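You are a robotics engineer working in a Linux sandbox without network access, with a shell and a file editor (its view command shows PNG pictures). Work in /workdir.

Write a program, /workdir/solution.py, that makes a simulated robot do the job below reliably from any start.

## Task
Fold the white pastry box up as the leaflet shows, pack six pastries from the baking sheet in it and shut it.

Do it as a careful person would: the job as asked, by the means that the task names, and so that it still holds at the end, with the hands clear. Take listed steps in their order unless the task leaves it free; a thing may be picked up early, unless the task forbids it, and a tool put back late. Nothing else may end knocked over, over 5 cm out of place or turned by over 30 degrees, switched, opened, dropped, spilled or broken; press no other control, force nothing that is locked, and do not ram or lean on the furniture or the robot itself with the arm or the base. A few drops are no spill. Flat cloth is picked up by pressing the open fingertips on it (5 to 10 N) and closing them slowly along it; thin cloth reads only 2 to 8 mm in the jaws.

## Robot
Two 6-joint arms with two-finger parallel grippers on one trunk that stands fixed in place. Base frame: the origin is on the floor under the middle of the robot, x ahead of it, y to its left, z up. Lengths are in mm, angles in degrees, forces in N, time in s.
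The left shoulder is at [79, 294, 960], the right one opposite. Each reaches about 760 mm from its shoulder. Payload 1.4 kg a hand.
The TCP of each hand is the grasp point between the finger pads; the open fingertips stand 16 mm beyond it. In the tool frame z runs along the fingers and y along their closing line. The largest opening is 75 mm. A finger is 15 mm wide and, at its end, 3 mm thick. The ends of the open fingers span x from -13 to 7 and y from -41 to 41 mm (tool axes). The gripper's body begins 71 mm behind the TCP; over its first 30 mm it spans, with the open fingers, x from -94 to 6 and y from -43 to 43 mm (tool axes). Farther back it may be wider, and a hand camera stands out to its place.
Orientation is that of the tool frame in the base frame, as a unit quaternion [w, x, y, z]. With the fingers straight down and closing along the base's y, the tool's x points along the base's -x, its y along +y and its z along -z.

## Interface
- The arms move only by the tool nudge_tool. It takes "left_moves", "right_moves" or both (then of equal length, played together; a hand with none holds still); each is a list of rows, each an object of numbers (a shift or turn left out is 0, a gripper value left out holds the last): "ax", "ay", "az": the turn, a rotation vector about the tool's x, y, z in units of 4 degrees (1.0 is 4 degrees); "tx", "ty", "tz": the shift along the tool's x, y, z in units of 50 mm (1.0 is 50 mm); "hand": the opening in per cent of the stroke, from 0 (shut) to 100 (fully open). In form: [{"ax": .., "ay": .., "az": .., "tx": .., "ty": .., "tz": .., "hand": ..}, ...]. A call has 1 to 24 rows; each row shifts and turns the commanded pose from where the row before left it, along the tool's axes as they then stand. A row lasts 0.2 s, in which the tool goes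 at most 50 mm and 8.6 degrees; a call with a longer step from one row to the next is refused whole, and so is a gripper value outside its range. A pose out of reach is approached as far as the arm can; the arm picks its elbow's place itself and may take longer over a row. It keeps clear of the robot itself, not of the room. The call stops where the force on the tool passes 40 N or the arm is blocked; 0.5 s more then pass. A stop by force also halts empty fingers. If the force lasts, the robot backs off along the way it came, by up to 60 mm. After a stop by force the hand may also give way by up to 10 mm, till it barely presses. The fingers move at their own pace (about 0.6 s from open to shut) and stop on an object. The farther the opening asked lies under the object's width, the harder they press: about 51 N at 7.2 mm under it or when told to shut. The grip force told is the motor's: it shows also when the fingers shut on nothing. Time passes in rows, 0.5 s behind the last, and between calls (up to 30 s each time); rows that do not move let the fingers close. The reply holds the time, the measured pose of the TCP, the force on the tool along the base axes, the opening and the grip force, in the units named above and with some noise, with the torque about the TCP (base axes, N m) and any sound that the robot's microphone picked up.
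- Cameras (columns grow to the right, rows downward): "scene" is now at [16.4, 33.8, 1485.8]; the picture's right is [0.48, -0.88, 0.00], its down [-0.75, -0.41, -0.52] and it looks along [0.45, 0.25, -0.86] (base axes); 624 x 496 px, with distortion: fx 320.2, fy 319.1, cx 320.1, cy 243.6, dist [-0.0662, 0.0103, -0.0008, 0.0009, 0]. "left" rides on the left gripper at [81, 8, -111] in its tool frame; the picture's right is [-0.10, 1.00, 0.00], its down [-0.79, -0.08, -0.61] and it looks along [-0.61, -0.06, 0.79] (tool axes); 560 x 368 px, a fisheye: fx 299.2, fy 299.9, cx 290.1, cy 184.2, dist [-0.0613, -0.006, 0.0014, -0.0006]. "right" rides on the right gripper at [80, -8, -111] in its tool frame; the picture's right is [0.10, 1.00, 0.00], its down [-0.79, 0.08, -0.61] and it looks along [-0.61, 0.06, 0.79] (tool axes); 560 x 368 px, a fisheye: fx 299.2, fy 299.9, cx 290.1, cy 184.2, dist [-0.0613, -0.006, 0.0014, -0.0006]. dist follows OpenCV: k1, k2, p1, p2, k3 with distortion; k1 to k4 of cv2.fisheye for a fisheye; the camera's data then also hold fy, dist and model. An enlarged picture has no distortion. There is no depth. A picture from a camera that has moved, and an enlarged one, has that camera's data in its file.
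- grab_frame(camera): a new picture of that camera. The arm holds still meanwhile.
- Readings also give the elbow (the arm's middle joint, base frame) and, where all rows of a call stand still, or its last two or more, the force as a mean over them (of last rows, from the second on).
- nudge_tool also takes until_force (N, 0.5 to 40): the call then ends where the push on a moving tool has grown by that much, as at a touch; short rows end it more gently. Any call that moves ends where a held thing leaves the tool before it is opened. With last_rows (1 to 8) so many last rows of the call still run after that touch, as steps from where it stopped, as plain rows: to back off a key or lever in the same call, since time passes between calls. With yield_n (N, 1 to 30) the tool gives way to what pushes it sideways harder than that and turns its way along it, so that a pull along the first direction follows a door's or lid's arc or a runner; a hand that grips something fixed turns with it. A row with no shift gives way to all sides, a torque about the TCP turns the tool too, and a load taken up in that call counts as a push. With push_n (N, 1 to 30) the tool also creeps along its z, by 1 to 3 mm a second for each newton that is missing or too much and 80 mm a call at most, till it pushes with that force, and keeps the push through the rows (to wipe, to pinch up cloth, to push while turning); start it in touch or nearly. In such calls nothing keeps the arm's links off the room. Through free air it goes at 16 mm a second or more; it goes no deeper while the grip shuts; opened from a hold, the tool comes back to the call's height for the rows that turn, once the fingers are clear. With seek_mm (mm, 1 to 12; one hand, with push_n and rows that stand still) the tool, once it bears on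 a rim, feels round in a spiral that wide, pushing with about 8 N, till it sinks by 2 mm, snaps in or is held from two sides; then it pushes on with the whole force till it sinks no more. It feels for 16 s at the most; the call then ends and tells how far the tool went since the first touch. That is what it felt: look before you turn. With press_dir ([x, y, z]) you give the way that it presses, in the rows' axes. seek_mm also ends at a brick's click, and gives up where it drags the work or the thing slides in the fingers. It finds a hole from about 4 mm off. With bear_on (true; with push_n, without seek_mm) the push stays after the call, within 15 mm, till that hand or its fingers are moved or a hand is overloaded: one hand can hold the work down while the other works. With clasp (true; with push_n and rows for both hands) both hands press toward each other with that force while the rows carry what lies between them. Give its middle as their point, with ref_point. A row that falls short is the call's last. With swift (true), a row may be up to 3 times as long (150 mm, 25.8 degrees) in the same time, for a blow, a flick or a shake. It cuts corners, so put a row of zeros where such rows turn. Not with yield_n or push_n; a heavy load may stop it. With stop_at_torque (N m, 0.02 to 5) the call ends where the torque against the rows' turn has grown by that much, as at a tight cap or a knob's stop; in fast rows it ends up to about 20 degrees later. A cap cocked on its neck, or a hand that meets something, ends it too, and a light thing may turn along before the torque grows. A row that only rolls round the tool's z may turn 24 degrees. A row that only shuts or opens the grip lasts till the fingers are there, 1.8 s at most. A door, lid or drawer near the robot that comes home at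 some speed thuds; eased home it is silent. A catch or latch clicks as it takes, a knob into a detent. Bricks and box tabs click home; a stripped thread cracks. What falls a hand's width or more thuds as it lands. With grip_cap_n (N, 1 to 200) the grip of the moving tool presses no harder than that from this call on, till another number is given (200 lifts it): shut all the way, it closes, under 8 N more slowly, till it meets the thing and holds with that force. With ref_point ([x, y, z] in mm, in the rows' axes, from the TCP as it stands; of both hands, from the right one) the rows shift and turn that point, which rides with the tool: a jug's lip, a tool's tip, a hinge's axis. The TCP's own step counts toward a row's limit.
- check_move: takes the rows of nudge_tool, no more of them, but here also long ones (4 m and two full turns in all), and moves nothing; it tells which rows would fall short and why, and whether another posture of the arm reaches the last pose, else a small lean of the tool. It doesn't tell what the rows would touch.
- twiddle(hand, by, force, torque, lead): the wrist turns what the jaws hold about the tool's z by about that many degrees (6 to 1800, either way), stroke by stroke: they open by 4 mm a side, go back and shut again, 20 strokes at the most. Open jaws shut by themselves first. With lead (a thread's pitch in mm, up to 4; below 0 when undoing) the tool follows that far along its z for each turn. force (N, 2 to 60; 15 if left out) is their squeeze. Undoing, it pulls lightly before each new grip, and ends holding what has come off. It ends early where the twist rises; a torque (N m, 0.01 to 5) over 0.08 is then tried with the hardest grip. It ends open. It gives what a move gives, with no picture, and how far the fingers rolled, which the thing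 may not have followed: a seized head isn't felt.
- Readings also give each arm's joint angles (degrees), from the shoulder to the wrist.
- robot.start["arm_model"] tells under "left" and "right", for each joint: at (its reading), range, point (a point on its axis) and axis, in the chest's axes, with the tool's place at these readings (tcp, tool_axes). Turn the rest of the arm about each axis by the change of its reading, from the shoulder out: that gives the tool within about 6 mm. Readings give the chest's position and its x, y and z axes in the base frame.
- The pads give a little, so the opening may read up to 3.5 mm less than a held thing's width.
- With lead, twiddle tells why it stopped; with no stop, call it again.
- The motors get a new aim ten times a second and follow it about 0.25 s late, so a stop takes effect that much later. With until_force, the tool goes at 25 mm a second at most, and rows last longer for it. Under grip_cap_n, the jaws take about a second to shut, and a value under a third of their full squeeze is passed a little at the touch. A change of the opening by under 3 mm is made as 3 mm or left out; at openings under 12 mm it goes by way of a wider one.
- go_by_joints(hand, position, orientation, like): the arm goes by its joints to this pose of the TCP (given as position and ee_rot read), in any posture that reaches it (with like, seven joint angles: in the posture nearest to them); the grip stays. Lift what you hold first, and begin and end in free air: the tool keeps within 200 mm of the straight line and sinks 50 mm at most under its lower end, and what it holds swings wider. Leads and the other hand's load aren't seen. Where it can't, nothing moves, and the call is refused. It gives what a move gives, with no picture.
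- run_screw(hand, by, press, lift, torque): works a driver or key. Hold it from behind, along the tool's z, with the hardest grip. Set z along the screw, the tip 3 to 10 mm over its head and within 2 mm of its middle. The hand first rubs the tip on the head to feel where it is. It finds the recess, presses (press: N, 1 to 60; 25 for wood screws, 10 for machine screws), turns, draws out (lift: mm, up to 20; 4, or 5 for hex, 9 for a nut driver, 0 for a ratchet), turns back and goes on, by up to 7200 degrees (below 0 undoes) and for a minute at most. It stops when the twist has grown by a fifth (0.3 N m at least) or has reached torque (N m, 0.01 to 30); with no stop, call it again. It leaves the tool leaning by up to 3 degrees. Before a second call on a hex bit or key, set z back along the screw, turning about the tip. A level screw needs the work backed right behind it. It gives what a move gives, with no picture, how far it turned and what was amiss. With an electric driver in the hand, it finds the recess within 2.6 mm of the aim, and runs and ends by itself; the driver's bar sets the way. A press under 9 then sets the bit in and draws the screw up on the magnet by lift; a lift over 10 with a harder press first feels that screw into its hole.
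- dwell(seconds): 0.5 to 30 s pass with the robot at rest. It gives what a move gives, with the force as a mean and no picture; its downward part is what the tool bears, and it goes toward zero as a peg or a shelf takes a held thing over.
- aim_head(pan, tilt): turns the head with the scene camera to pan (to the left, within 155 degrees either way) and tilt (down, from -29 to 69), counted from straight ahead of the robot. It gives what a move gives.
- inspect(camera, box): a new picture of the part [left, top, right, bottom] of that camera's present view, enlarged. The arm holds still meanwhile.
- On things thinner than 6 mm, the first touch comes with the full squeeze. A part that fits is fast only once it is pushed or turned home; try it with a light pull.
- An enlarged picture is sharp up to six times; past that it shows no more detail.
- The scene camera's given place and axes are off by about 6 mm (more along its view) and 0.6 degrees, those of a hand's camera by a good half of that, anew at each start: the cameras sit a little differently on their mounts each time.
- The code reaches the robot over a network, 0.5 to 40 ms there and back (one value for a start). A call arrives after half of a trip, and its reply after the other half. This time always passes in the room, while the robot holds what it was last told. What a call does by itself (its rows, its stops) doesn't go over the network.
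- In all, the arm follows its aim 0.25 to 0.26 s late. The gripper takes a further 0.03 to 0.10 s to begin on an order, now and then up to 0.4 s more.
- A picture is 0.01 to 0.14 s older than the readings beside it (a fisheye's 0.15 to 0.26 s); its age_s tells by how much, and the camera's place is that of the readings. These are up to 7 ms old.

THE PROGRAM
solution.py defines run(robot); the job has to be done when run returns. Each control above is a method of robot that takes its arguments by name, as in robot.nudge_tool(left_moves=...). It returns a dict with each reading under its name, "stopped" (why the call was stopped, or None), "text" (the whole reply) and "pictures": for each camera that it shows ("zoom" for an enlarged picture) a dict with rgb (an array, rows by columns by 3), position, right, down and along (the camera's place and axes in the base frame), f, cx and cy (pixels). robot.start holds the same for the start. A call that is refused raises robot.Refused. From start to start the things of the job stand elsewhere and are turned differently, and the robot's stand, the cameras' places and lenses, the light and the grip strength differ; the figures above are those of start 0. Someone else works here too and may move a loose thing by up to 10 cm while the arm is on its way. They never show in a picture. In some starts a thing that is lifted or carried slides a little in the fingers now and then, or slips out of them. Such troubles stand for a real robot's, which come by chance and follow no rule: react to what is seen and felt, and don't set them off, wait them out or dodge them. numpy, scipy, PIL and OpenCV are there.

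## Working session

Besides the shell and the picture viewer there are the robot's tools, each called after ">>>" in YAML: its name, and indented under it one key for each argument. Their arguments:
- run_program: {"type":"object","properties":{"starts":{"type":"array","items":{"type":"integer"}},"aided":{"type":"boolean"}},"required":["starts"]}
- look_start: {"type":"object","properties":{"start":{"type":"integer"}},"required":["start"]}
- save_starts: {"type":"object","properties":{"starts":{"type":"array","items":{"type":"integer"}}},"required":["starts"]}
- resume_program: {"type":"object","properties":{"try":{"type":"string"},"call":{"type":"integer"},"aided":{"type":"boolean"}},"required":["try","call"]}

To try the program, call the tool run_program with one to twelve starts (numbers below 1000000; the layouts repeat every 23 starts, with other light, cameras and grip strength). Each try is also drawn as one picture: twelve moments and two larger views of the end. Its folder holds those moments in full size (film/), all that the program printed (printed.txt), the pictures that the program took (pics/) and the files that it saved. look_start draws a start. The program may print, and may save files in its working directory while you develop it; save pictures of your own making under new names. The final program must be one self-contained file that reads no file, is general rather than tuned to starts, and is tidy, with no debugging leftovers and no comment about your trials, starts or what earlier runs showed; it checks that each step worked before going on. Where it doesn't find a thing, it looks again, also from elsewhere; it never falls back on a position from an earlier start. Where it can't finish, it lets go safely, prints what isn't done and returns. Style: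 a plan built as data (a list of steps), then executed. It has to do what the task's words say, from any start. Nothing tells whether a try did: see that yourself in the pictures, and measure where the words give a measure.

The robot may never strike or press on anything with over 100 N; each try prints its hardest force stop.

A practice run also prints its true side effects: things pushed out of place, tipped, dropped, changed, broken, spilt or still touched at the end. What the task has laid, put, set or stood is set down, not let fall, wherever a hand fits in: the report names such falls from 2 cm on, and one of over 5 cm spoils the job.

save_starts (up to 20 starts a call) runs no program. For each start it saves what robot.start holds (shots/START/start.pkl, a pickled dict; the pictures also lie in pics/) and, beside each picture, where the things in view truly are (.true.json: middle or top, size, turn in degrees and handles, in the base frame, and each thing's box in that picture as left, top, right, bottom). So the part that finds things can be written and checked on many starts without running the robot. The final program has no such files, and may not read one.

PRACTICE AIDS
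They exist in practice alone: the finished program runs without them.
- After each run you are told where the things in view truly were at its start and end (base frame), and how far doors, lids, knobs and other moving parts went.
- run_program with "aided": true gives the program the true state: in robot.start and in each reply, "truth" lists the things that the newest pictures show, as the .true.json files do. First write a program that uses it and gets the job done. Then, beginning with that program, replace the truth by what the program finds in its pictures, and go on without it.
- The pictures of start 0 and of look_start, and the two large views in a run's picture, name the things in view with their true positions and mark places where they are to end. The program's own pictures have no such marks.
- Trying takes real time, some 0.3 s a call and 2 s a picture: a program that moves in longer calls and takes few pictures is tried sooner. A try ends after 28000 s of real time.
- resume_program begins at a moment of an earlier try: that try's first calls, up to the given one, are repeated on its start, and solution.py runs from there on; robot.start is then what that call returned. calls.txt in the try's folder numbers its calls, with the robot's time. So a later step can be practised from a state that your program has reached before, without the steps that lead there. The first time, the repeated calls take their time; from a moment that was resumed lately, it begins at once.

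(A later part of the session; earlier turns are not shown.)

```bash
cd /workdir; ls; ls src dev; wc -l src/* dev/*.py; ls runs | tail -5
```

```text
dev
pics
runs
shots
solution.py
src
start0
survey.py
dev:
calfit.pkl
devlib.py
e1.py
e2.py
e3.py
fake.py
lib0.py
mk
mont.py
off.py
v1.py
v2.py
v3.py
v4.py
v5.py
v6.py
v7.py
v8.py
v9.py
vis0.py
x1.py
x2.py
xc.py
xr.py

src:
a_base.py
b_arm.py
c_box.py
d_see.py
e_fold.py
   55 src/a_base.py
  281 src/b_arm.py
  158 src/c_box.py
  169 src/d_see.py
  179 src/e_fold.py
   64 dev/devlib.py
   17 dev/e1.py
   35 dev/e2.py
   28 dev/e3.py
   68 dev/fake.py
   91 dev/lib0.py
   16 dev/mont.py
    7 dev/off.py
   17 dev/v1.py
   14 dev/v2.py
   14 dev/v3.py
   16 dev/v4.py
   34 dev/v5.py
   21 dev/v6.py
   21 dev/v7.py
   21 dev/v8.py
   21 dev/v9.py
   83 dev/vis0.py
   48 dev/x1.py
   15 dev/x2.py
   36 dev/xc.py
    7 dev/xr.py
 1536 total
026_start20
027_start20
028_start20
029_start20
030_start20
```

```bash
cd /workdir; cat src/a_base.py src/b_arm.py
```

```text
"""Fold the white pastry box up, pack six pastries in it and shut it.

Lengths are in mm, angles in degrees, forces in N. The box frame has u toward the box's right side,
v toward its lid and w up from the table, with the origin under the middle of its base.
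"""
from dataclasses import dataclass, field, replace

import cv2
import numpy as np
from scipy.optimize import least_squares
from scipy.spatial.transform import Rotation

X, Y, Z = np.eye(3)


class Failed(Exception):
    """A step cannot be done or did not work."""


def vec(*values):
    return np.array(values, float)


def unit(a):
    return a / np.linalg.norm(a, axis=-1, keepdims=True)


def turn(rotvec):
    return cv2.Rodrigues(np.radians(np.asarray(rotvec, float)))[0]


def turn_of(matrix):
    return np.degrees(Rotation.from_matrix(matrix).as_rotvec())


def wrap(angle):
    return (angle + 180) % 360 - 180


def cross(a, b):
    a, b = np.asarray(a), np.asarray(b)
    return a[..., [1, 2, 0]] * b[..., [2, 0, 1]] - a[..., [2, 0, 1]] * b[..., [1, 2, 0]]


def frame(along, closing):
    """Tool axes with the fingers along one direction, closing as near to the other as can be."""
    z = unit(along)
    x = unit(cross(closing, z))
    return np.column_stack([x, cross(z, x), z])


def downward(heading=0.0, pitch=0.0, lean=0.0):
    """Tool axes: fingers down, closing across the heading, pointing ahead by pitch and to the left by lean."""
    return turn(Z * heading) @ turn(X * lean) @ turn(-Y * pitch) @ np.diag([-1.0, 1.0, -1.0])


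# ---------------------------------------------------------------- arms

JOINTS = [0, 1, 3, 4, 5, 6]
STIFFNESS = np.radians([80, 80, 80, 10, 10, 10])     # N m per degree
DEAD_BAND = vec(0.2, 0.45, 0.5, 0.42, 0.3, 0.32)     # what friction keeps a joint short of its aim
FLEX = 0.08 / STIFFNESS                              # give that the motors' readings do not show
TORQUE_NOISE = vec(0.7, 1, 1, 0.1, 0.1, 0.1)
STROKE = 75.0
TIP = vec(0, 0, 16)


@dataclass
class Aim:
    """The tool's point `at` lies on `point`, and there it pushes on the world with `force`."""
    point: np.ndarray
    axes: np.ndarray
    gap: float = None
    at: np.ndarray = field(default_factory=TIP.copy)
    force: np.ndarray = field(default_factory=lambda: np.zeros(3))

    def about(self, at):
        """The same pose, told by another point of the tool."""
        return replace(self, point=self.point + self.axes @ (at - self.at), at=at)

    def shifted(self, shift, **changes):
        return replace(self, point=self.point + shift, **changes)

    def tcp(self):
        return self.point - self.axes @ self.at

    def toward(self, other, share):
        def mix(a, b):
            return a + (b - a) * share
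        axes = turn(turn_of(other.axes @ self.axes.T) * share) @ self.axes
        return Aim(mix(self.point, other.point), axes, mix(self.gap, other.gap), mix(self.at, other.at),
                   mix(self.force, other.force))


class Arm:
    """Kinematics of one arm, its measured errors, and what it was last told."""

    def __init__(self, start, name):
        model = start["arm_model"][name]
        chest, origin = np.array(start["chest axes"]).T, np.array(start["chest position"])
        self.name = name
        self.side = 1 if name == "left" else -1
        self.home = np.array(model["at"], float)[JOINTS]
        self.range = np.array(model["range"], float)[JOINTS]
        self.points = np.array(model["point"])[JOINTS] @ chest.T + origin
        self.spins = unit(np.array(model["axis"])[JOINTS] @ chest.T)
        self.home_tcp = chest @ np.array(model["tcp"]) + origin
        self.home_axes = Rotation.from_matrix(chest @ np.array(model["tool_axes"]).T).as_matrix()
        self.offset = np.zeros(6)
        self.mount = np.zeros(6)
        self.read(start)
        self.adopt()
        camera, (tcp, axes) = start["pictures"][name], self.chain(self.q)[:2]
        frame = Rotation.from_matrix(np.column_stack([camera["right"], camera["down"], camera["along"]])).as_matrix()
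        self.camera = axes.T @ (camera["position"] - tcp), axes.T @ frame

    def chain(self, q):
        """TCP, tool axes, and each joint's place and axis."""
        axes, shift, points, spins = np.eye(3), np.zeros(3), [], []
        for point, spin, angle in zip(self.points, self.spins, q - self.home):
            points.append(axes @ point + shift)
            spins.append(axes @ spin)
            step = turn(spin * angle)
            shift = shift + axes @ (point - step @ point)
            axes = axes @ step
        return axes @ self.home_tcp + shift, axes @ self.home_axes, np.array(points), np.array(spins)

    def solve(self, tcp, axes, q, margin=0.0):
        """Joint angles near q that give the pose with that margin to the joints' ends, or None."""
        low, high = self.range[:, 0] + margin, self.range[:, 1] - margin
        for _ in range(40):
            place, frame, points, spins = self.chain(q)
            error = np.r_[tcp - place, 200 * np.radians(turn_of(axes @ frame.T))]
            if np.linalg.norm(error) < 0.03:
                return q
            jacobian = np.vstack([cross(spins, place - points).T, 200 * spins.T])
            step = np.degrees(np.linalg.solve(jacobian.T @ jacobian + 30 * np.eye(6), jacobian.T @ error))
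            after = np.clip(q + step * min(1.0, 20 / np.abs(step).max()), low, high)
            if np.abs(after - q).max() < 1e-4:
                break
            q = after
        return None

    def levers(self, q, at):
        """Joint torques (N m) for each newton at the tool's point `at`."""
        tcp, axes, points, spins = self.chain(q)
        return cross(spins, tcp + axes @ at - points) / 1000

    def sag(self, q):
        tcp, axes, points, spins = self.chain(q)
        masses = [(1, 1.47, (points[1] + points[2]) / 2), (2, 0.98, (points[2] + points[3]) / 2),
                  (3, 0.47, points[4]), (4, 0.4, points[5]), (5, 0.7, tcp + axes @ vec(-26, 0, -93))]
        torque = np.zeros(6)
        for last, mass, centre in masses:
            torque[:last + 1] -= 9.81e-3 * mass * cross(spins, centre - points)[:last + 1, 2]
        return FLEX * torque

    def note(self, tcp, axes, near):
        exact = self.solve(tcp, axes, near, -5)
        self.q = near if exact is None else exact

    def read(self, reply):
        w, x, y, z = reply[self.name + "_ee_rot"]
        self.note(np.array(reply[self.name + "_position"], float), Rotation.from_quat([x, y, z, w]).as_matrix(),
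                  np.array(reply[self.name + "_joint angles"], float)[JOINTS])
        self.gap = float(reply[self.name + "_finger_gap"])

    def adopt(self):
        """Take the pose as read for the commanded one."""
        self.told = self.q.copy()
        self.wanted = self.q.copy()
        self.slack = np.zeros(6)
        self.aim = Aim(*self.pose(), self.gap)

    def load(self):
        """Joint torques with which the arm presses on something."""
        return STIFFNESS * (self.told - self.slack - self.q)

    def true_angles(self):
        return self.q + self.offset + self.sag(self.q) - FLEX * self.load()

    def pose(self, at=TIP):
        """Where the tool's point `at` truly is, and the tool's axes."""
        tcp, axes = self.chain(self.true_angles())[:2]
        return tcp + axes @ at, axes

    def push(self, at=None):
        """The force that the tool puts on the world, reckoned from how far the joints trail."""
        levers = self.levers(self.q, self.aim.at if at is None else at)
        return np.linalg.lstsq(levers / TORQUE_NOISE[:, None], self.load() / TORQUE_NOISE, rcond=None)[0]

    def middle(self, point):
        """A posture in the middle of the joints' ranges that faces the point."""
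        def bearing(place):
            return np.degrees(np.arctan2(*(place - self.points[0])[1::-1]))
        wrist = self.chain(np.r_[self.home[:4], 90, 0])[0]
        return vec(self.home[0] + self.spins[0, 2] * wrap(bearing(point) - bearing(wrist)), 35, 95, 40, 90, 0)

    def angles_for(self, aim, near=None, margin=4.0):
        """The readings at which the tool is truly at the aim, and the torques for its force; None out of reach."""
        q = self.solve(aim.tcp(), aim.axes, self.middle(aim.point) if near is None else near + self.offset, -4)
        if q is None:
            return None
        torque = self.levers(q, aim.at) @ aim.force
        q = q - self.offset - self.sag(q) + FLEX * torque
        for angles in (q, q + torque / STIFFNESS):
            if np.any(angles < self.range[:, 0] + margin) or np.any(angles > self.range[:, 1] - margin):
                return None
        return q, torque

    def row_to(self, told, gap):
        (tcp, axes), (new_tcp, new_axes) = self.chain(self.told)[:2], self.chain(told)[:2]
        values = np.r_[axes.T @ (new_tcp - tcp) / 50, turn_of(axes.T @ new_axes) / 4]
        self.told = told
        row = dict(zip(("tx", "ty", "tz", "ax", "ay", "az"), map(float, values)))
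        row["hand"] = float(np.clip(100 * gap / STROKE, 0, 100))
        return row

    def steps_to(self, aim, pace):
        """Number of rows from the last aim to this one."""
        shift = np.linalg.norm(aim.tcp() - self.aim.tcp()) + 2.5 * np.linalg.norm(aim.force - self.aim.force)
        angle = np.linalg.norm(turn_of(aim.axes @ self.aim.axes.T)) + 0.9 * np.linalg.norm(aim.force - self.aim.force)
        return int(np.ceil(max(shift / pace, angle / min(7.0, 0.5 * pace), 1)))

    def rows_to(self, aim, count):
        """Rows to the aim, with what friction and the wanted force take added to the command."""
        start = self.aim
        if abs(start.at[1] - aim.at[1]) > abs(start.gap - aim.gap) / 2 + 1 or np.any(start.at[::2] != aim.at[::2]):
            start = start.about(aim.at)
        rows = []
        for share in np.arange(1, count + 1) / count:
            between = start.toward(aim, share)
            found = self.angles_for(between, self.wanted, 0.8)
            if found is None:
                raise Failed(f"the {self.name} hand cannot reach {between.point.round()}")
            rows.append(self.row_for(*found, between.gap))
        self.aim = aim
        return rows

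    def row_for(self, q, torque, gap):
        self.slack = np.clip(self.slack + 4 * (q - self.wanted), -DEAD_BAND, DEAD_BAND)
        self.wanted = q
        return self.row_to(q + torque / STIFFNESS + self.slack, gap)

    def swing_to(self, aim):
        """Aims on the way that the joints take to this one, kept as high as the lower end."""
        found = self.angles_for(aim)
        if found is None:
            raise Failed(f"the {self.name} hand cannot reach {aim.point.round()}")
        start, end = self.wanted + self.offset + self.sag(self.wanted), found[0] + self.offset + self.sag(found[0])
        count = int(np.ceil(np.abs(end - start).max() / 12))
        aims = []
        for share in np.arange(1, count) / max(count, 1):
            tcp, axes = self.chain(start + (end - start) * share)[:2]
            between = Aim(tcp + axes @ TIP, axes)
            low = min(self.aim.about(TIP).point[2], aim.about(TIP).point[2]) - between.point[2]
            aims.append(between.shifted(Z * low) if low > 0 and self.angles_for(between.shifted(Z * low)) else between)
        return [replace(between, gap=aim.gap) for between in aims] + [aim]

    def margin(self, aims):
        """How far the joints stay from their ends on the way through the aims; below 0 where one is out of reach."""
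        least, near = 90.0, None
        for aim in aims:
            found = self.angles_for(aim, near, 0.0)
            if found is None:
                return -1.0
            near = found[0]
            told = near + found[1] / STIFFNESS
            least = min(least, *(np.minimum(near, told) - self.range[:, 0]), *(self.range[:, 1] - np.maximum(near, told)))
        return least

    def best(self, options, aims_of):
        """The option whose aims keep the joints farthest from their ends."""
        margins = [self.margin(aims_of(option)) for option in options]
        if max(margins) < 2:
            raise Failed(f"the {self.name} hand cannot reach {aims_of(options[0])[0].point.round()}")
        return options[int(np.argmax(np.minimum(margins, 14)))]

    def miss(self):
        return self.pose(self.aim.at)[0] - self.aim.point


class Body:
    """Both arms and the cameras."""

    def __init__(self, robot):
        self.robot = robot
        self.left, self.right = Arm(robot.start, "left"), Arm(robot.start, "right")
        self.arms = (self.left, self.right)
        self.reply = robot.start

    def other(self, arm):
        return self.right if arm is self.left else self.left

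    def take(self, reply):
        self.reply = reply
        for arm in self.arms:
            arm.read(reply)

    def play(self, rows, **options):
        for first in range(0, max(map(len, rows.values())), 24):
            moves = {arm.name + "_moves": part[first:first + 24] for arm, part in rows.items()}
            self.take(self.robot.nudge_tool(**moves, **options))
            if "short by" in self.reply["text"]: log("SHORT", [l for l in self.reply["text"].split("\n") if "short by" in l])
            if self.reply["stopped"]:
                for arm in rows:
                    arm.adopt()
                raise Failed(f"a move was stopped: {self.reply['stopped']}")

    def move(self, paths, pace=35.0, rest=0, **options):
        """Lead each arm through its list of aims; the lists' items are reached together."""
        saved = {arm: dict(vars(arm)) for arm in paths}
        rows = {arm: [] for arm in paths}
        try:
            for index in range(max(map(len, paths.values()))):
                aims = {arm: path[min(index, len(path) - 1)] for arm, path in paths.items()}
                aims = {arm: aim if aim.gap is not None else replace(aim, gap=arm.aim.gap) for arm, aim in aims.items()}
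                count = max(arm.steps_to(aim, pace) for arm, aim in aims.items())
                for arm, aim in aims.items():
                    rows[arm] += arm.rows_to(aim, count)
        except Failed:
            for arm, state in saved.items():
                vars(arm).update(state)
            raise
        self.play({arm: part + [{"hand": part[-1]["hand"]}] * rest for arm, part in rows.items()}, **options)

    def go(self, arm, *aims, **options):
        self.move({arm: list(aims)}, **options)

    def travel(self, goals, rest=0):
        """Swing each arm through free air to its aim."""
        for arm in goals:
            if np.abs(arm.told - arm.q).max() > 2:
                log("ASTRAY", arm.name, arm.told - arm.q)
                arm.adopt()
        self.move({arm: arm.swing_to(aim) for arm, aim in goals.items()}, pace=45, rest=rest)
```

```bash
cd /workdir; cat src/c_box.py src/e_fold.py
```

```text
# ---------------------------------------------------------------- the blank

TABLE = 740.0
CARD = 2.8


@dataclass
class Panel:
    parent: str
    hinge: np.ndarray       # a point of the crease in the flat blank
    outward: np.ndarray     # from the crease into this panel
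    outline: np.ndarray


def blank_panels():
    def mirrored(points):
        return [(-u, v) for u, v in points[::-1]]

    def add(name, parent, hinge, outward, outline):
        panels[name] = Panel(parent, vec(*hinge, CARD / 2), vec(*outward, 0), np.array(outline, float))

    def middle(name, parent, hinge, way, half):
        add(name, parent, (0, hinge), (0, way), half + mirrored(half))

    def pair(name, parent, hinge, outward, outline):
        add("right " + name, parent.format("right"), hinge, outward, outline)
        add("left " + name, parent.format("left"), (-hinge[0], hinge[1]), (-outward[0], outward[1]), mirrored(outline))

    panels = {}
    middle("base", None, 0, 0, [(101.5, -76.7), (101.5, 76.7)])
    pair("side", "base", (101.5, 0), (1, 0), [(101.5, -73.3), (144.6, -73.3), (144.6, 73.3), (101.5, 73.3)])
    pair("front ear", "{} side", (124, -73.3), (0, -1),
         [(105.3, -73.3), (105.3, -128.5), (133.5, -128.5), (143, -109), (143, -73.3)])
    pair("back ear", "{} side", (124, 73.3), (0, 1), [(105.3, 73.3), (143, 73.3), (143, 104), (133, 123.6), (105.3, 123.6)])
    middle("front wall", "base", -76.7, -1, [(103, -119.7), (103, -76.7)])
    middle("wall top", "front wall", -119.7, -1, [(99.2, -126.6), (99.2, -119.7)])
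    middle("inner wall", "wall top", -126.6, -1,
           [(38, -166.8), (40, -169.7), (71, -169.7), (73, -166.8), (96.3, -166.8), (99, -126.6)])
    middle("back wall", "base", 76.7, 1, [(101.7, 76.7), (101.7, 119.9)])
    middle("lid", "back wall", 119.9, 1, [(97.4, 119.9), (97.4, 263)])
    pair("lid wing", "lid", (97.3, 191), (1, 0),
         [(97.3, 126.3), (104, 129), (112, 135.5), (120, 144), (126.5, 153.5), (132.5, 164.5), (132.5, 243), (97.3, 256)])
    middle("lid flap", "lid", 263, 1, [(93, 263), (81, 298)])
    return panels


PANELS = blank_panels()
SLOTS = [np.array([(u - 18.5, -72.3), (u - 18.5, -67.4), (u + 18.5, -67.4), (u + 18.5, -72.3)]) for u in (-56.4, 56.4)]


def edge_samples(outline, step):
    """Points along a polygon's sides, with their normals to the right of the way round."""
    points, normals = [], []
    for a, b in zip(outline, np.roll(outline, -1, axis=0)):
        length = np.linalg.norm(b - a)
        count = max(1, int(length / step)) if length >= 6 else 0
        for share in (np.arange(count) + 0.5) / max(count, 1):
            points.append(a + (b - a) * (1.5 + share * (length - 3)) / length)
            normals.append(vec(b[1] - a[1], a[0] - b[0]) / length)
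    return np.reshape(points, (-1, 2)), np.reshape(normals, (-1, 2))


def within(outline, points):
    """Which of the points lie inside the polygon."""
    inside = np.zeros(points.shape[:-1], bool)
    x, y = points[..., 0], points[..., 1]
    for (ax, ay), (bx, by) in zip(outline, np.roll(outline, -1, axis=0)):
        if ay != by:
            inside ^= ((ay > y) != (by > y)) & (x < ax + (y - ay) * (bx - ax) / (by - ay))
    return inside


def cut_edges(name, step=5.0):
    """Samples of a panel's cut edges (not its creases), with outward normals, in the flat blank."""
    points, normals = edge_samples(PANELS[name].outline, step)
    free = ~np.any([within(panel.outline, points + normals) for panel in PANELS.values()], axis=0)
    parts = [(points[free], normals[free])] + [edge_samples(slot, step) for slot in SLOTS if name == "base"]
    return tuple(np.vstack(column) for column in zip(*parts))


CUTS = {name: cut_edges(name) for name in PANELS}


@dataclass
class Crease:
    """A crease in the base frame; a panel at 0 degrees lies `out` from it and at 90 degrees `up`."""
    origin: np.ndarray
    out: np.ndarray
    up: np.ndarray

    @property
    def axis(self):
        return cross(self.out, self.up)

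    def way(self, angle):
        return np.cos(np.radians(angle)) * self.out + np.sin(np.radians(angle)) * self.up

    def point(self, angle, radius):
        return self.origin + radius * self.way(angle)

    def slid(self, along):
        return replace(self, origin=self.origin + along * self.axis)


@dataclass
class Box:
    """Where the box lies and how far each crease is folded."""
    x: float
    y: float
    yaw: float
    folds: dict = field(default_factory=dict)

    @property
    def axes(self):
        return turn(Z * self.yaw)

    def at(self, u, v=None, w=0.0):
        """A point of the box frame in the base frame."""
        local = u if v is None else vec(u, v, w)
        return local @ self.axes.T + vec(self.x, self.y, TABLE)

    def local(self, points):
        return (points - vec(self.x, self.y, TABLE)) @ self.axes

    def folded(self, changes):
        return replace(self, folds={**self.folds, **changes})

    def placement(self, name):
        """The turn and shift that take a panel from the flat blank to its place in the base frame."""
        panel = PANELS[name]
        if panel.parent is None:
            return self.axes, vec(self.x, self.y, TABLE)
        axes, shift = self.placement(panel.parent)
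        fold = turn(cross(panel.outward, Z) * self.fold(name))
        return axes @ fold, shift + axes @ (panel.hinge - fold @ panel.hinge)

    def crease(self, name):
        panel = PANELS[name]
        axes, shift = self.placement(panel.parent)
        return Crease(axes @ panel.hinge + shift, axes @ panel.outward, axes @ Z)

    def fold(self, name):
        return self.folds.get(name, 0.0)

    def on(self, name, points):
        """Points of a panel, given in the flat blank, in the base frame."""
        axes, shift = self.placement(name)
        return np.asarray(points, float) @ axes.T + shift


def lifted(points, height):
    return np.column_stack([points, np.full(len(points), height)])


FLAT_POINTS = lifted(np.vstack([points for points, _ in CUTS.values()]), CARD)
FLAT_NORMALS = lifted(np.vstack([normals for _, normals in CUTS.values()]), 0.0)



# ---------------------------------------------------------------- moves of the hands

HOVER = TABLE + 110


def finger(side, gap):
    return TIP + Y * side * gap / 2


def above(aim, height=HOVER):
    return aim.shifted(Z * max(height - aim.point[2], 0), force=np.zeros(3))


def park_aim(arm):
    return Aim(vec(290, arm.side * 520, TABLE + 200), downward(arm.side * 35, 15), STROKE)


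class Job:
    def __init__(self, body, eyes, box):
        self.body, self.eyes, self.box = body, eyes, box
        self.left, self.right = body.arms

    def look(self, tag=''):
        self.box = self.eyes.look(self.box, tag)
        return self.box

    def expect(self, name, angle):
        self.box = self.box.folded({name: angle})

    def rise(self, arm, height=HOVER):
        self.body.go(arm, above(arm.aim, height))

    def park(self, arm):
        self.body.travel({arm: park_aim(arm)})

    def hold_still(self, seconds):
        self.body.take(self.body.robot.dwell(seconds=seconds))

    def press(self, arm, aim):
        """Come down gently on the aim's point and take up its force."""
        free = replace(aim, force=np.zeros(3))
        self.body.go(arm, free.shifted(Z * 9))
        self.body.go(arm, free, aim, pace=6)

    def unpress(self, arm, height=HOVER):
        """Take the force off where the hand now is, then lift it."""
        here = replace(arm.aim, point=arm.pose(arm.aim.at)[0])
        self.body.go(arm, replace(here, force=np.zeros(3)).shifted(Z * 2), pace=15)
        self.rise(arm, height)

    def slide(self, poses, spot=(0, 20)):
        """Drag the box through the poses with two fingertips pressed on its base."""
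        arm = self.left

        def aims(option):
            heading, pitch = option
            return [Aim(pose.at(*spot, CARD), downward(pose.yaw + heading, pitch), 64, force=-Z * 9) for pose in [self.box] + poses]

        path = aims(arm.best([(heading, pitch) for pitch in (0, 15, -15, 30, -30) for heading in range(0, 360, 30)], aims))
        self.body.travel({arm: above(path[0])})
        self.press(arm, path[0])
        for before, aim in zip(path, path[1:]):
            self.body.go(arm, aim, pace=20)
            log('  slide', arm.miss(), 'F', arm.push(), turn_of(arm.pose()[1] @ aim.axes.T))
        self.unpress(arm)
        self.box = replace(poses[-1], folds=self.box.folds)

    def lever(self, crease, length, angle):
        """Prise a panel up by its edge while the other fingertip holds the card down behind its crease."""
        arm = self.left
        back, grip, force, tilt = (8.5, 15, 19, 33) if angle < 5 else (22, 11, 15, 32)
        anchor = crease.origin - back * crease.out + Z * (CARD / 2 + 1)
        span = back + length * np.cos(np.radians(angle))
        wide = min(STROKE, span + 9)

        def aim(side, lean, gap, spread, push):
            axes = turn(crease.axis * lean) @ frame(-Z, side * crease.out)
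            return Aim(anchor, axes, gap, finger(-side, spread), -Z * push)

        side = arm.best([1, -1], lambda way: [aim(way, lean, wide, wide, force) for lean in (-4, tilt)])
        self.body.travel({arm: above(aim(side, -4, wide, wide, 0), TABLE + 70)})
        self.press(arm, aim(side, -4, wide, wide, force))
        self.body.go(arm, aim(side, -3, span - 15, span, force), rest=2, grip_cap_n=grip)
        try:
            self.body.go(arm, aim(side, tilt, span - 15, span - back / 2.5, force), pace=30 if angle < 5 else 14)
            self.body.go(arm, aim(side, tilt, wide, wide, 0.6 * force), aim(side, tilt, wide, wide, 0), pace=15, rest=1)
        except Failed as e:
            log(e)
            self.body.go(arm, replace(arm.aim, gap=wide), rest=2)
        self.rise(arm, TABLE + 70)

    def pinch(self, arm, aim, grip=25):
        """Go in along the fingers and shut them on the card."""
        self.body.go(arm, aim.shifted(-aim.axes[:, 2] * 30), aim, pace=20)
        self.body.go(arm, replace(aim, gap=0), rest=4, grip_cap_n=grip)
        log('  pinch', arm.gap, arm.miss())
        if not 1.2 < arm.gap < 6:
            raise Failed("the fingers missed the card")

    def bend(self, crease, length, angle, to, seconds=10):
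        """Pinch a panel, fold it past its place with the crease pressed on the table, and let it spring back."""
        arm, depth = self.left, 13

        def aim(side, fold, gap=0, push=0, off=0):
            return Aim(crease.origin, frame(-crease.way(fold), side * crease.way(fold + 90)), gap,
                       TIP + Z * (length - depth + off), -Z * push)

        def entry(side, fold):
            return Aim(crease.point(angle, length), aim(side, fold).axes, 26, TIP - Z * depth)

        def aims(option):
            side, first = option
            return [entry(side, first).shifted(crease.way(first) * 30), entry(side, first), aim(side, 90, 0, 4), aim(side, to, 0, 4)]

        side, first = arm.best([(side, max(angle, least)) for least in (45, 52, 60) for side in (1, -1)], aims)
        self.body.travel({arm: above(entry(side, first).shifted(crease.way(first) * 30), TABLE + 70)})
        self.pinch(arm, entry(side, first))
        self.body.go(arm, aim(side, first, 0, 3), aim(side, 90, 0, 4), aim(side, to, 0, 4), pace=20)
        self.hold_still(seconds)
        self.look('bent')
        rest = 0.59 * to + 8
        self.body.go(arm, aim(side, rest, 0, 2), aim(side, rest), pace=20)
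        self.body.go(arm, aim(side, rest, 45), aim(side, rest, 45), aim(side, rest, 45), aim(side, rest, 45, off=50))

    def fold_side(self, name):
        for _ in range(6):
            box = self.look(name)
            crease = box.crease(name)
            crease = crease.slid(-25 * np.sign(crease.axis @ (crease.origin - self.left.points[0])))
            if box.fold(name) >= 20:
                break
            self.lever(crease, 43.1, box.fold(name))
            self.expect(name, box.fold(name) + 14)
        self.bend(crease, 43.1, box.fold(name), 139)
        self.expect(name, 82)
        self.rise(self.left)

    def hold(self, arm, spots, force=12):
        """Press the box on the table with both fingertips, the hand leaning toward its own shoulder."""
        def aims(option):
            spot, pitch, swing, side = option
            point = self.box.at(*spot, CARD)
            away = turn(Z * swing) @ unit((point - arm.points[0]) * vec(1, 1, 0))
            axes = frame(away * np.sin(np.radians(pitch)) - Z * np.cos(np.radians(pitch)), side * cross(Z, away))
            low = TIP + X * (6 if axes[2, 0] < 0 else -5)
            aim = Aim(point, axes, 50, low, -Z * force)
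            return [above(aim), aim]

        options = [(spot, pitch, swing, side) for spot in spots for pitch in (35, 30, 38) for swing in (0, 15, -15) for side in (1, -1)]
        over, aim = aims(arm.best(options, aims))
        self.body.travel({arm: over})
        self.press(arm, aim)
        log('  hold', arm.miss(), 'F', arm.push())

    def twist(self, name, radius, top, to, seconds=8):
        """Pinch a panel from above and roll the hand about its upright crease."""
        arm, crease, angle = self.left, self.box.crease(name), self.box.fold(name)
        upward = crease.axis * np.sign(crease.axis[2])
        origin = crease.origin + upward * top

        def aim(side, fold, gap=0, off=0):
            axes = frame(-upward, side * crease.way(fold + 90))
            return Aim(origin + radius * crease.way(fold) + upward * off, axes, gap, TIP - Z * 13)

        def arc(side, first, last):
            return [aim(side, fold) for fold in np.linspace(first, last, 2 + int(abs(last - first) / 14))]

        side = arm.best([1, -1], lambda way: [aim(way, angle, 0, 60)] + arc(way, angle, to)[::2] + [aim(way, to)])
        self.body.travel({arm: aim(side, angle, 24, 60)})
        self.pinch(arm, aim(side, angle, 24))
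        self.body.go(arm, *arc(side, angle, to), pace=20)
        self.hold_still(seconds)
        self.look('twisted')
        rest = 0.59 * to + 5
        self.body.go(arm, *arc(side, to, rest), pace=20)
        self.body.go(arm, aim(side, rest, 24), aim(side, rest, 24), aim(side, rest, 24), aim(side, rest, 24, 60))
        self.expect(name, 0.59 * to)
```

```bash
cd /workdir; cat dev/devlib.py dev/xr.py dev/xc.py dev/x2.py dev/mk dev/fake.py
```

```text
# ---- development helpers
import pickle, os, json, time
DRY=os.getcwd()=='/tmp/dry'
np.set_printoptions(precision=1,suppress=True,linewidth=220)
def log(*a):
    with open('log.txt','a') as f: f.write(' '.join(str(x) for x in a)+'\n')
class Counted:
    def __init__(s,robot,n=0): s._r=robot; s.n=n; s.start=robot.start; s.Refused=robot.Refused; s.truth={}; s.note(robot.start)
    def note(s,r):
        s.fresh={}
        for t in r.get('truth') or []:
            n=t['name']; n=n[17:] if n.startswith('white pastry box ') else n
            s.truth[n]=t; s.fresh[n]=t
    def __getattr__(s,k):
        f=getattr(s._r,k)
        def g(**kw):
            s.n+=1; r=f(**kw)
            if r.get('pictures'): s.note(r)
            return r
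        return g
    def __getstate__(s): return {}
    def __setstate__(s,d): pass
def true_box(robot):
    t=robot.truth['white pastry box']
    return Box(t['centre'][0],t['centre'][1],t['yaw'],{k:v['now'] for k,v in robot.truth.items() if 'now' in v})
def checkpoint(name,body,**things):
    r=body.robot; body.robot=None; rep=body.reply; body.reply=None
    d=dict(n=r.n,truth=r.truth,arms=[{k:(vars(v) if isinstance(v,Aim) else v) for k,v in vars(a).items()} for a in body.arms],things=things)
    pickle.dump(d,open(f'ck_{name}.pkl','wb')); body.robot=r; body.reply=rep; log('CHECKPOINT',name,'call',r.n)
def restore(path,robot):
    d=pickle.load(open(path,'rb')); body=Body.__new__(Body); arms=[]
    for v in d['arms']:
        a=Arm.__new__(Arm); vars(a).update(v); a.aim=Aim(**v['aim']); arms.append(a)
    body.left,body.right=arms; body.arms=tuple(arms); body.robot=Counted(robot,d['n']); body.robot.truth=d['truth']; body.reply=robot.start
    return body,d['things']
def peek(body,point,half=60):
    "zoomed scene picture round a point, for the true state"
    u=body.scene.pixels(point); body.robot.inspect(camera='scene',box=[int(u[0]-half),int(u[1]-half*.8),int(u[0]+half),int(u[1]+half*.8)])
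    f=body.robot.fresh; b=f.get('white pastry box')
    return {k:v['now'] for k,v in f.items() if abs(v.get('now',0))>0.4},(b['centre'],b['yaw'],b['tilt']) if b else None
def exact_box(things,folds):
    "pose from the true pivots"
    t=things['white pastry box']; v=vec(t['centre'][0],t['centre'][1],t['yaw'])
    def res(p):
        b=Box(*p,folds); r=[*(p-v)*vec(1,1,1)]
        for k,h in things.items():
            if k in PANELS and 'pivot' in h and PANELS[k].parent in('base',):
                c=b.crease(k); d=np.array(h['pivot'])-c.origin; r+=[d[0],d[1]]
        return r
    return Box(*least_squares(res,v).x,folds)
class Oracle:
    "the true state in the gauge of the calibration"
    def __init__(s,body,scene,calibrated,true): s.body=body; s.scene=scene; s.cal=calibrated; s.true=true; s.box=calibrated; s.n=0
    def look(s,prior,tag=''):
        if DRY: log('look',tag); return prior
        r=s.body.robot; u=s.scene.pixels(prior.at(0,60,30)); h=115
        r.inspect(camera='scene',box=[int(u[0]-h),int(u[1]-h*.8),int(u[0]+h),int(u[1]+h*.8)])
        folds={k:v['now'] for k,v in r.truth.items() if 'now' in v and k in PANELS}
        t=exact_box(r.fresh if 'white pastry box' in r.fresh else r.truth,folds); p=s.cal.at(s.true.local(vec(t.x,t.y,TABLE)))
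        s.box=Box(p[0],p[1],t.yaw+s.cal.yaw-s.true.yaw,folds)
        short=lambda k:''.join(w[0] for w in k.split())
        log(f'[{r.n} {s.body.reply["time_s"]:.0f}s] {tag}:',vec(s.box.x,s.box.y,s.box.yaw),'tilt',r.truth['white pastry box']['tilt'],' '.join(f'{short(k)}{"" if k in r.fresh else "?"}={v:.0f}' for k,v in folds.items() if abs(v)>1.5))
        return s.box
def resume(path,robot):
    body,th=restore(path,robot)
    eyes=Oracle(body,View.of(th['scene']),Box(*th['box']),Box(*th.get('true',(400,192,-70))))
    return Job(body,eyes,Box(*th.get('now',th['box']),th.get('folds',{})))
def save(name,job):
    e=job.eyes; p=lambda b:(b.x,b.y,b.yaw)
    checkpoint(name,job.body,scene=e.scene.lens,box=p(e.cal),true=p(e.true),now=p(job.box),folds=job.box.folds)
def calibration_aims(arm,box,count=8):
    rng=np.random.default_rng(1); found=[]
    for _ in range(1500):
        seen=box.at(rng.uniform(-60,60),rng.uniform(-110,110),0); away=seen-arm.points[0]
        axes=downward(np.degrees(np.arctan2(away[1],away[0]))+rng.uniform(-75,75),rng.uniform(-20,30),rng.uniform(-50,50))
        along=axes@arm.camera[1][:,2]; camera=seen-along*rng.uniform(220,330)
        aim=Aim(camera+axes@(TIP-arm.camera[0]),axes,STROKE)
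        hand=np.vstack(hand_parts(STROKE)+[arm.camera[0],vec(-44,0,-180)])@axes.T+aim.tcp()
        if hand[:,2].min()<TABLE+55 or hand[:,0].min()<210 or hand[:,0].max()>600 or along[2]>-.55: continue
        q=arm.angles_for(aim,None,12)
        if q is not None: found.append((aim,q[0]))
        if len(found)>=80: break
    Q=np.array([q for _,q in found]); pick=[int(np.argmin(np.linalg.norm(Q-Q.mean(0),axis=1)))]
    while len(pick)<count: pick.append(int(np.argmax(np.min([np.linalg.norm(Q-Q[i],axis=1) for i in pick],axis=0))))
    order=[pick.pop(0)]
    while pick: order.append(pick.pop(int(np.argmin([np.abs(Q[i]-Q[order[-1]]).max() for i in pick]))))
    return [found[i][0] for i in order]
def calibrate(body,box):
    sightings=[]; known=np.zeros(27); true=box
    for arm in body.arms:
        aims=calibration_aims(arm,box)
        body.travel({arm:aims[0].shifted(Z*70)})
        for aim in aims:
            body.travel({arm:aim},rest=1); shot=hand_shot(body,arm)
            v=shot.view(arm.offset,arm.mount); v=replace(v,place=box.at(true.local(v.place)),axes=box.axes@true.axes.T@v.axes)
            fitted,info,good,n=fit_view(v,box,[10,10,10,3,3,3])
            if good>=100 and good>=.8*n:
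                root=np.linalg.cholesky(np.linalg.inv(np.linalg.inv(info)+np.diag([.6]*3+[.15]*3)**2)).T
                sightings.append((shot,fitted,root))
            log(arm.name,good,n,fitted.place-v.place,turn_of(fitted.axes@v.axes.T),'miss',arm.miss())
        body.travel({arm:aims[0].shifted(Z*70)}); body.travel({arm:park_aim(arm)})
    known,errors,true,rms=fit_arms(body.arms,sightings,box,known)
    for arm in body.arms:
        arm.offset,arm.mount=errors[arm]; arm.aim=Aim(*arm.pose(),arm.gap); log(arm.name,arm.offset,arm.mount)
    log('box',true,'rms',rms,'n',len(sightings))
    return true
def run(robot):
    job=resume('/workdir/runs/020_start20/ck_cal.pkl',robot)
    job.look('start')
    job.slide([Box(400,290,-70),Box(400,290,-92)]); job.look('slid')
    for n in('right side','left side'): job.fold_side(n)
    job.look('sides'); save('sides',job)
    job.slide([Box(400,290,-60),Box(390,260,-30),Box(380,220,-5)]); job.look('slid')
    save('A',job)
    job.hold(job.right,[(-55,-135)])
    for n in('right back ear','left back ear','right front ear'):
        job.look(n); job.twist(n,30,19,152)
    job.rise(job.left,TABLE+150); job.unpress(job.right); job.look('3 ears')
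    job.hold(job.right,[(65,-140)])
    job.look('last'); job.twist('left front ear',30,19,152)
    job.park(job.left); job.unpress(job.right); job.park(job.right); job.look('ears'); save('ears',job)
#!/bin/bash
cd /workdir; cat src/[a-z]_*.py dev/devlib.py $(for f in "$@"; do echo dev/$f; done) > solution.py; python3 -c "import ast,sys;exec(compile(open('solution.py').read(),'solution.py','exec'))" && echo built
import pickle,numpy as np,json,sys,os,time
from scipy.spatial.transform import Rotation as Ro
from scipy.spatial import cKDTree
import functools
@functools.lru_cache(200)
def _hp(gap):
    P=[]
    for z in np.arange(16,-72,-7.):
        x0=np.interp(-z,[-16,12,58,71],[-5,-28,-85,-90]); t=np.interp(-z,[-16,12,55],[2.5,6,25])
        P+=[(x,sd*(gap/2+y),z) for x in np.linspace(x0,6,7) for y in(0,t) for sd in(1,-1)]
    P+=[(x,y,z) for x in np.linspace(-94,6,8) for y in np.linspace(-45,45,7) for z in(-71,-90,-110,-135)]
    P+=[(-44+45*np.cos(a),45*np.sin(a),z) for a in np.arange(0,6.28,.4) for z in np.arange(-140,-300,-15.)]
    P+=[(88+x,y,-120+z) for x in(-18,0,18) for y in(-25,0,25) for z in(-18,0,18)]+[(x,0,-160+x/2.2) for x in range(0,80,10)]
    return np.array(P,float)
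def hand_points(gap): return _hp(round(gap))
class Fake:
    "ideal kinematic robot, to try the rows offline"
    class Refused(Exception): pass
    def __init__(s,n,poses=None):
        s.start=pickle.load(open(f'/workdir/shots/{n}/start.pkl','rb')); s.calls=0; s.rows=0
        s.start['truth']=json.load(open(f'/workdir/shots/{n}/pics/000_scene.true.json'))['things']
        s.r=dict(s.start,stopped=None,text=''); s.P={};s.M={}
        for h in('left','right'):
            w,x,y,z=s.r[h+'_ee_rot']; R=Ro.from_quat([x,y,z,w]).as_matrix(); p=np.array(s.r[h+'_position'],float); s.P[h]=[p,R]; c=s.start['pictures'][h]
            s.M[h]={k:R.T@(c[k]-(p if k=='position' else 0)) for k in('position','right','down','along')}
    def nudge_tool(s,**kw):
        s.calls+=1; n=0; track={}
        for h in('left','right'):
            p,R=s.P[h]; rows=kw.get(h+'_moves',[]); track[h]=[(p,R)]; n=max(n,len(rows)); assert len(rows)<=24
            for r in rows:
                t=np.array([r.get(k,0) for k in('tx','ty','tz')])*50.; a=np.array([r.get(k,0) for k in('ax','ay','az')])*4.
                assert np.linalg.norm(t)<=50 and np.linalg.norm(a)<=8.6,(t,a)
                p=p+R@t; R=R@Ro.from_rotvec(np.radians(a)).as_matrix()
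                if 'hand' in r: s.r[h+'_finger_gap']=max(2.5,r['hand']*.75)
                track[h].append((p,R))
            s.P[h]=[p,R]; x,y,z,w=Ro.from_matrix(R).as_quat(); s.r[h+'_position']=p; s.r[h+'_ee_rot']=[w,x,y,z]
        worst=[1e9]*3
        for i in range(1,n+1):
            pts={}
            for h in track:
                p,R=track[h][min(i,len(track[h])-1)]; pts[h]=hand_points(s.r[h+'_finger_gap'])@R.T+p; P=pts[h]; B=P[hand_points(0)[:,2]<-30]
                worst[1]=min(worst[1],B[:,2].min()-740); worst[2]=min(worst[2],np.maximum(P[:,0]-150,P[:,2]-895).min())
            worst[0]=min(worst[0],cKDTree(pts['left']).query(pts['right'])[0].min())
        if worst[0]<25 or worst[1]<8 or worst[2]<15:
            with open('log.txt','a') as f: f.write(f'  !! call {s.calls}: hands {worst[0]:.0f} table {worst[1]:.0f} plate {worst[2]:.0f}\n')
        s.rows+=n; s.r['time_s']+=.5+.2*n
        return dict(s.r,pictures={})
    def dwell(s,**k): return dict(s.r,pictures={})
    def aim_head(s,**k): return dict(s.r,pictures={})
    def grab_frame(s,camera):
        c=dict(s.start['pictures'][camera])
        if camera!='scene':
            p,R=s.P[camera]
            for k,v in s.M[camera].items(): c[k]=R@v+(p if k=='position' else 0)
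        return dict(pictures={camera:c},truth=s.start['truth'],text='',stopped=None)
    def inspect(s,camera,box): return dict(pictures={'zoom':s.grab_frame(camera)['pictures'][camera]},truth=s.start['truth'],text='',stopped=None)
if __name__=='__main__':
    os.makedirs('/tmp/dry',exist_ok=True); os.chdir('/tmp/dry'); open('log.txt','w')
    exec(open('/workdir/solution.py').read())
    def _read(self,reply):
        w,x,y,z=reply[self.name+'_ee_rot']; self.note(np.array(reply[self.name+'_position'],float),Rotation.from_quat([x,y,z,w]).as_matrix(),self.told if hasattr(self,'told') else np.array(reply[self.name+'_joint angles'],float)[JOINTS]); self.gap=float(reply[self.name+'_finger_gap'])
    Arm.read=_read
    f=Fake(int(sys.argv[1])); _restore=restore
    def restore(path,robot):
        b,th=_restore(path,robot)
        for a in b.arms: f.P[a.name]=list(a.chain(a.told)[:2])
        b.take(f.nudge_tool()); return b,th
    t=time.time(); run(f); print('dry ok',f.calls,'calls',f.rows,'rows',round(f.r['time_s']),'s; cpu',round(time.time()-t,1))
```

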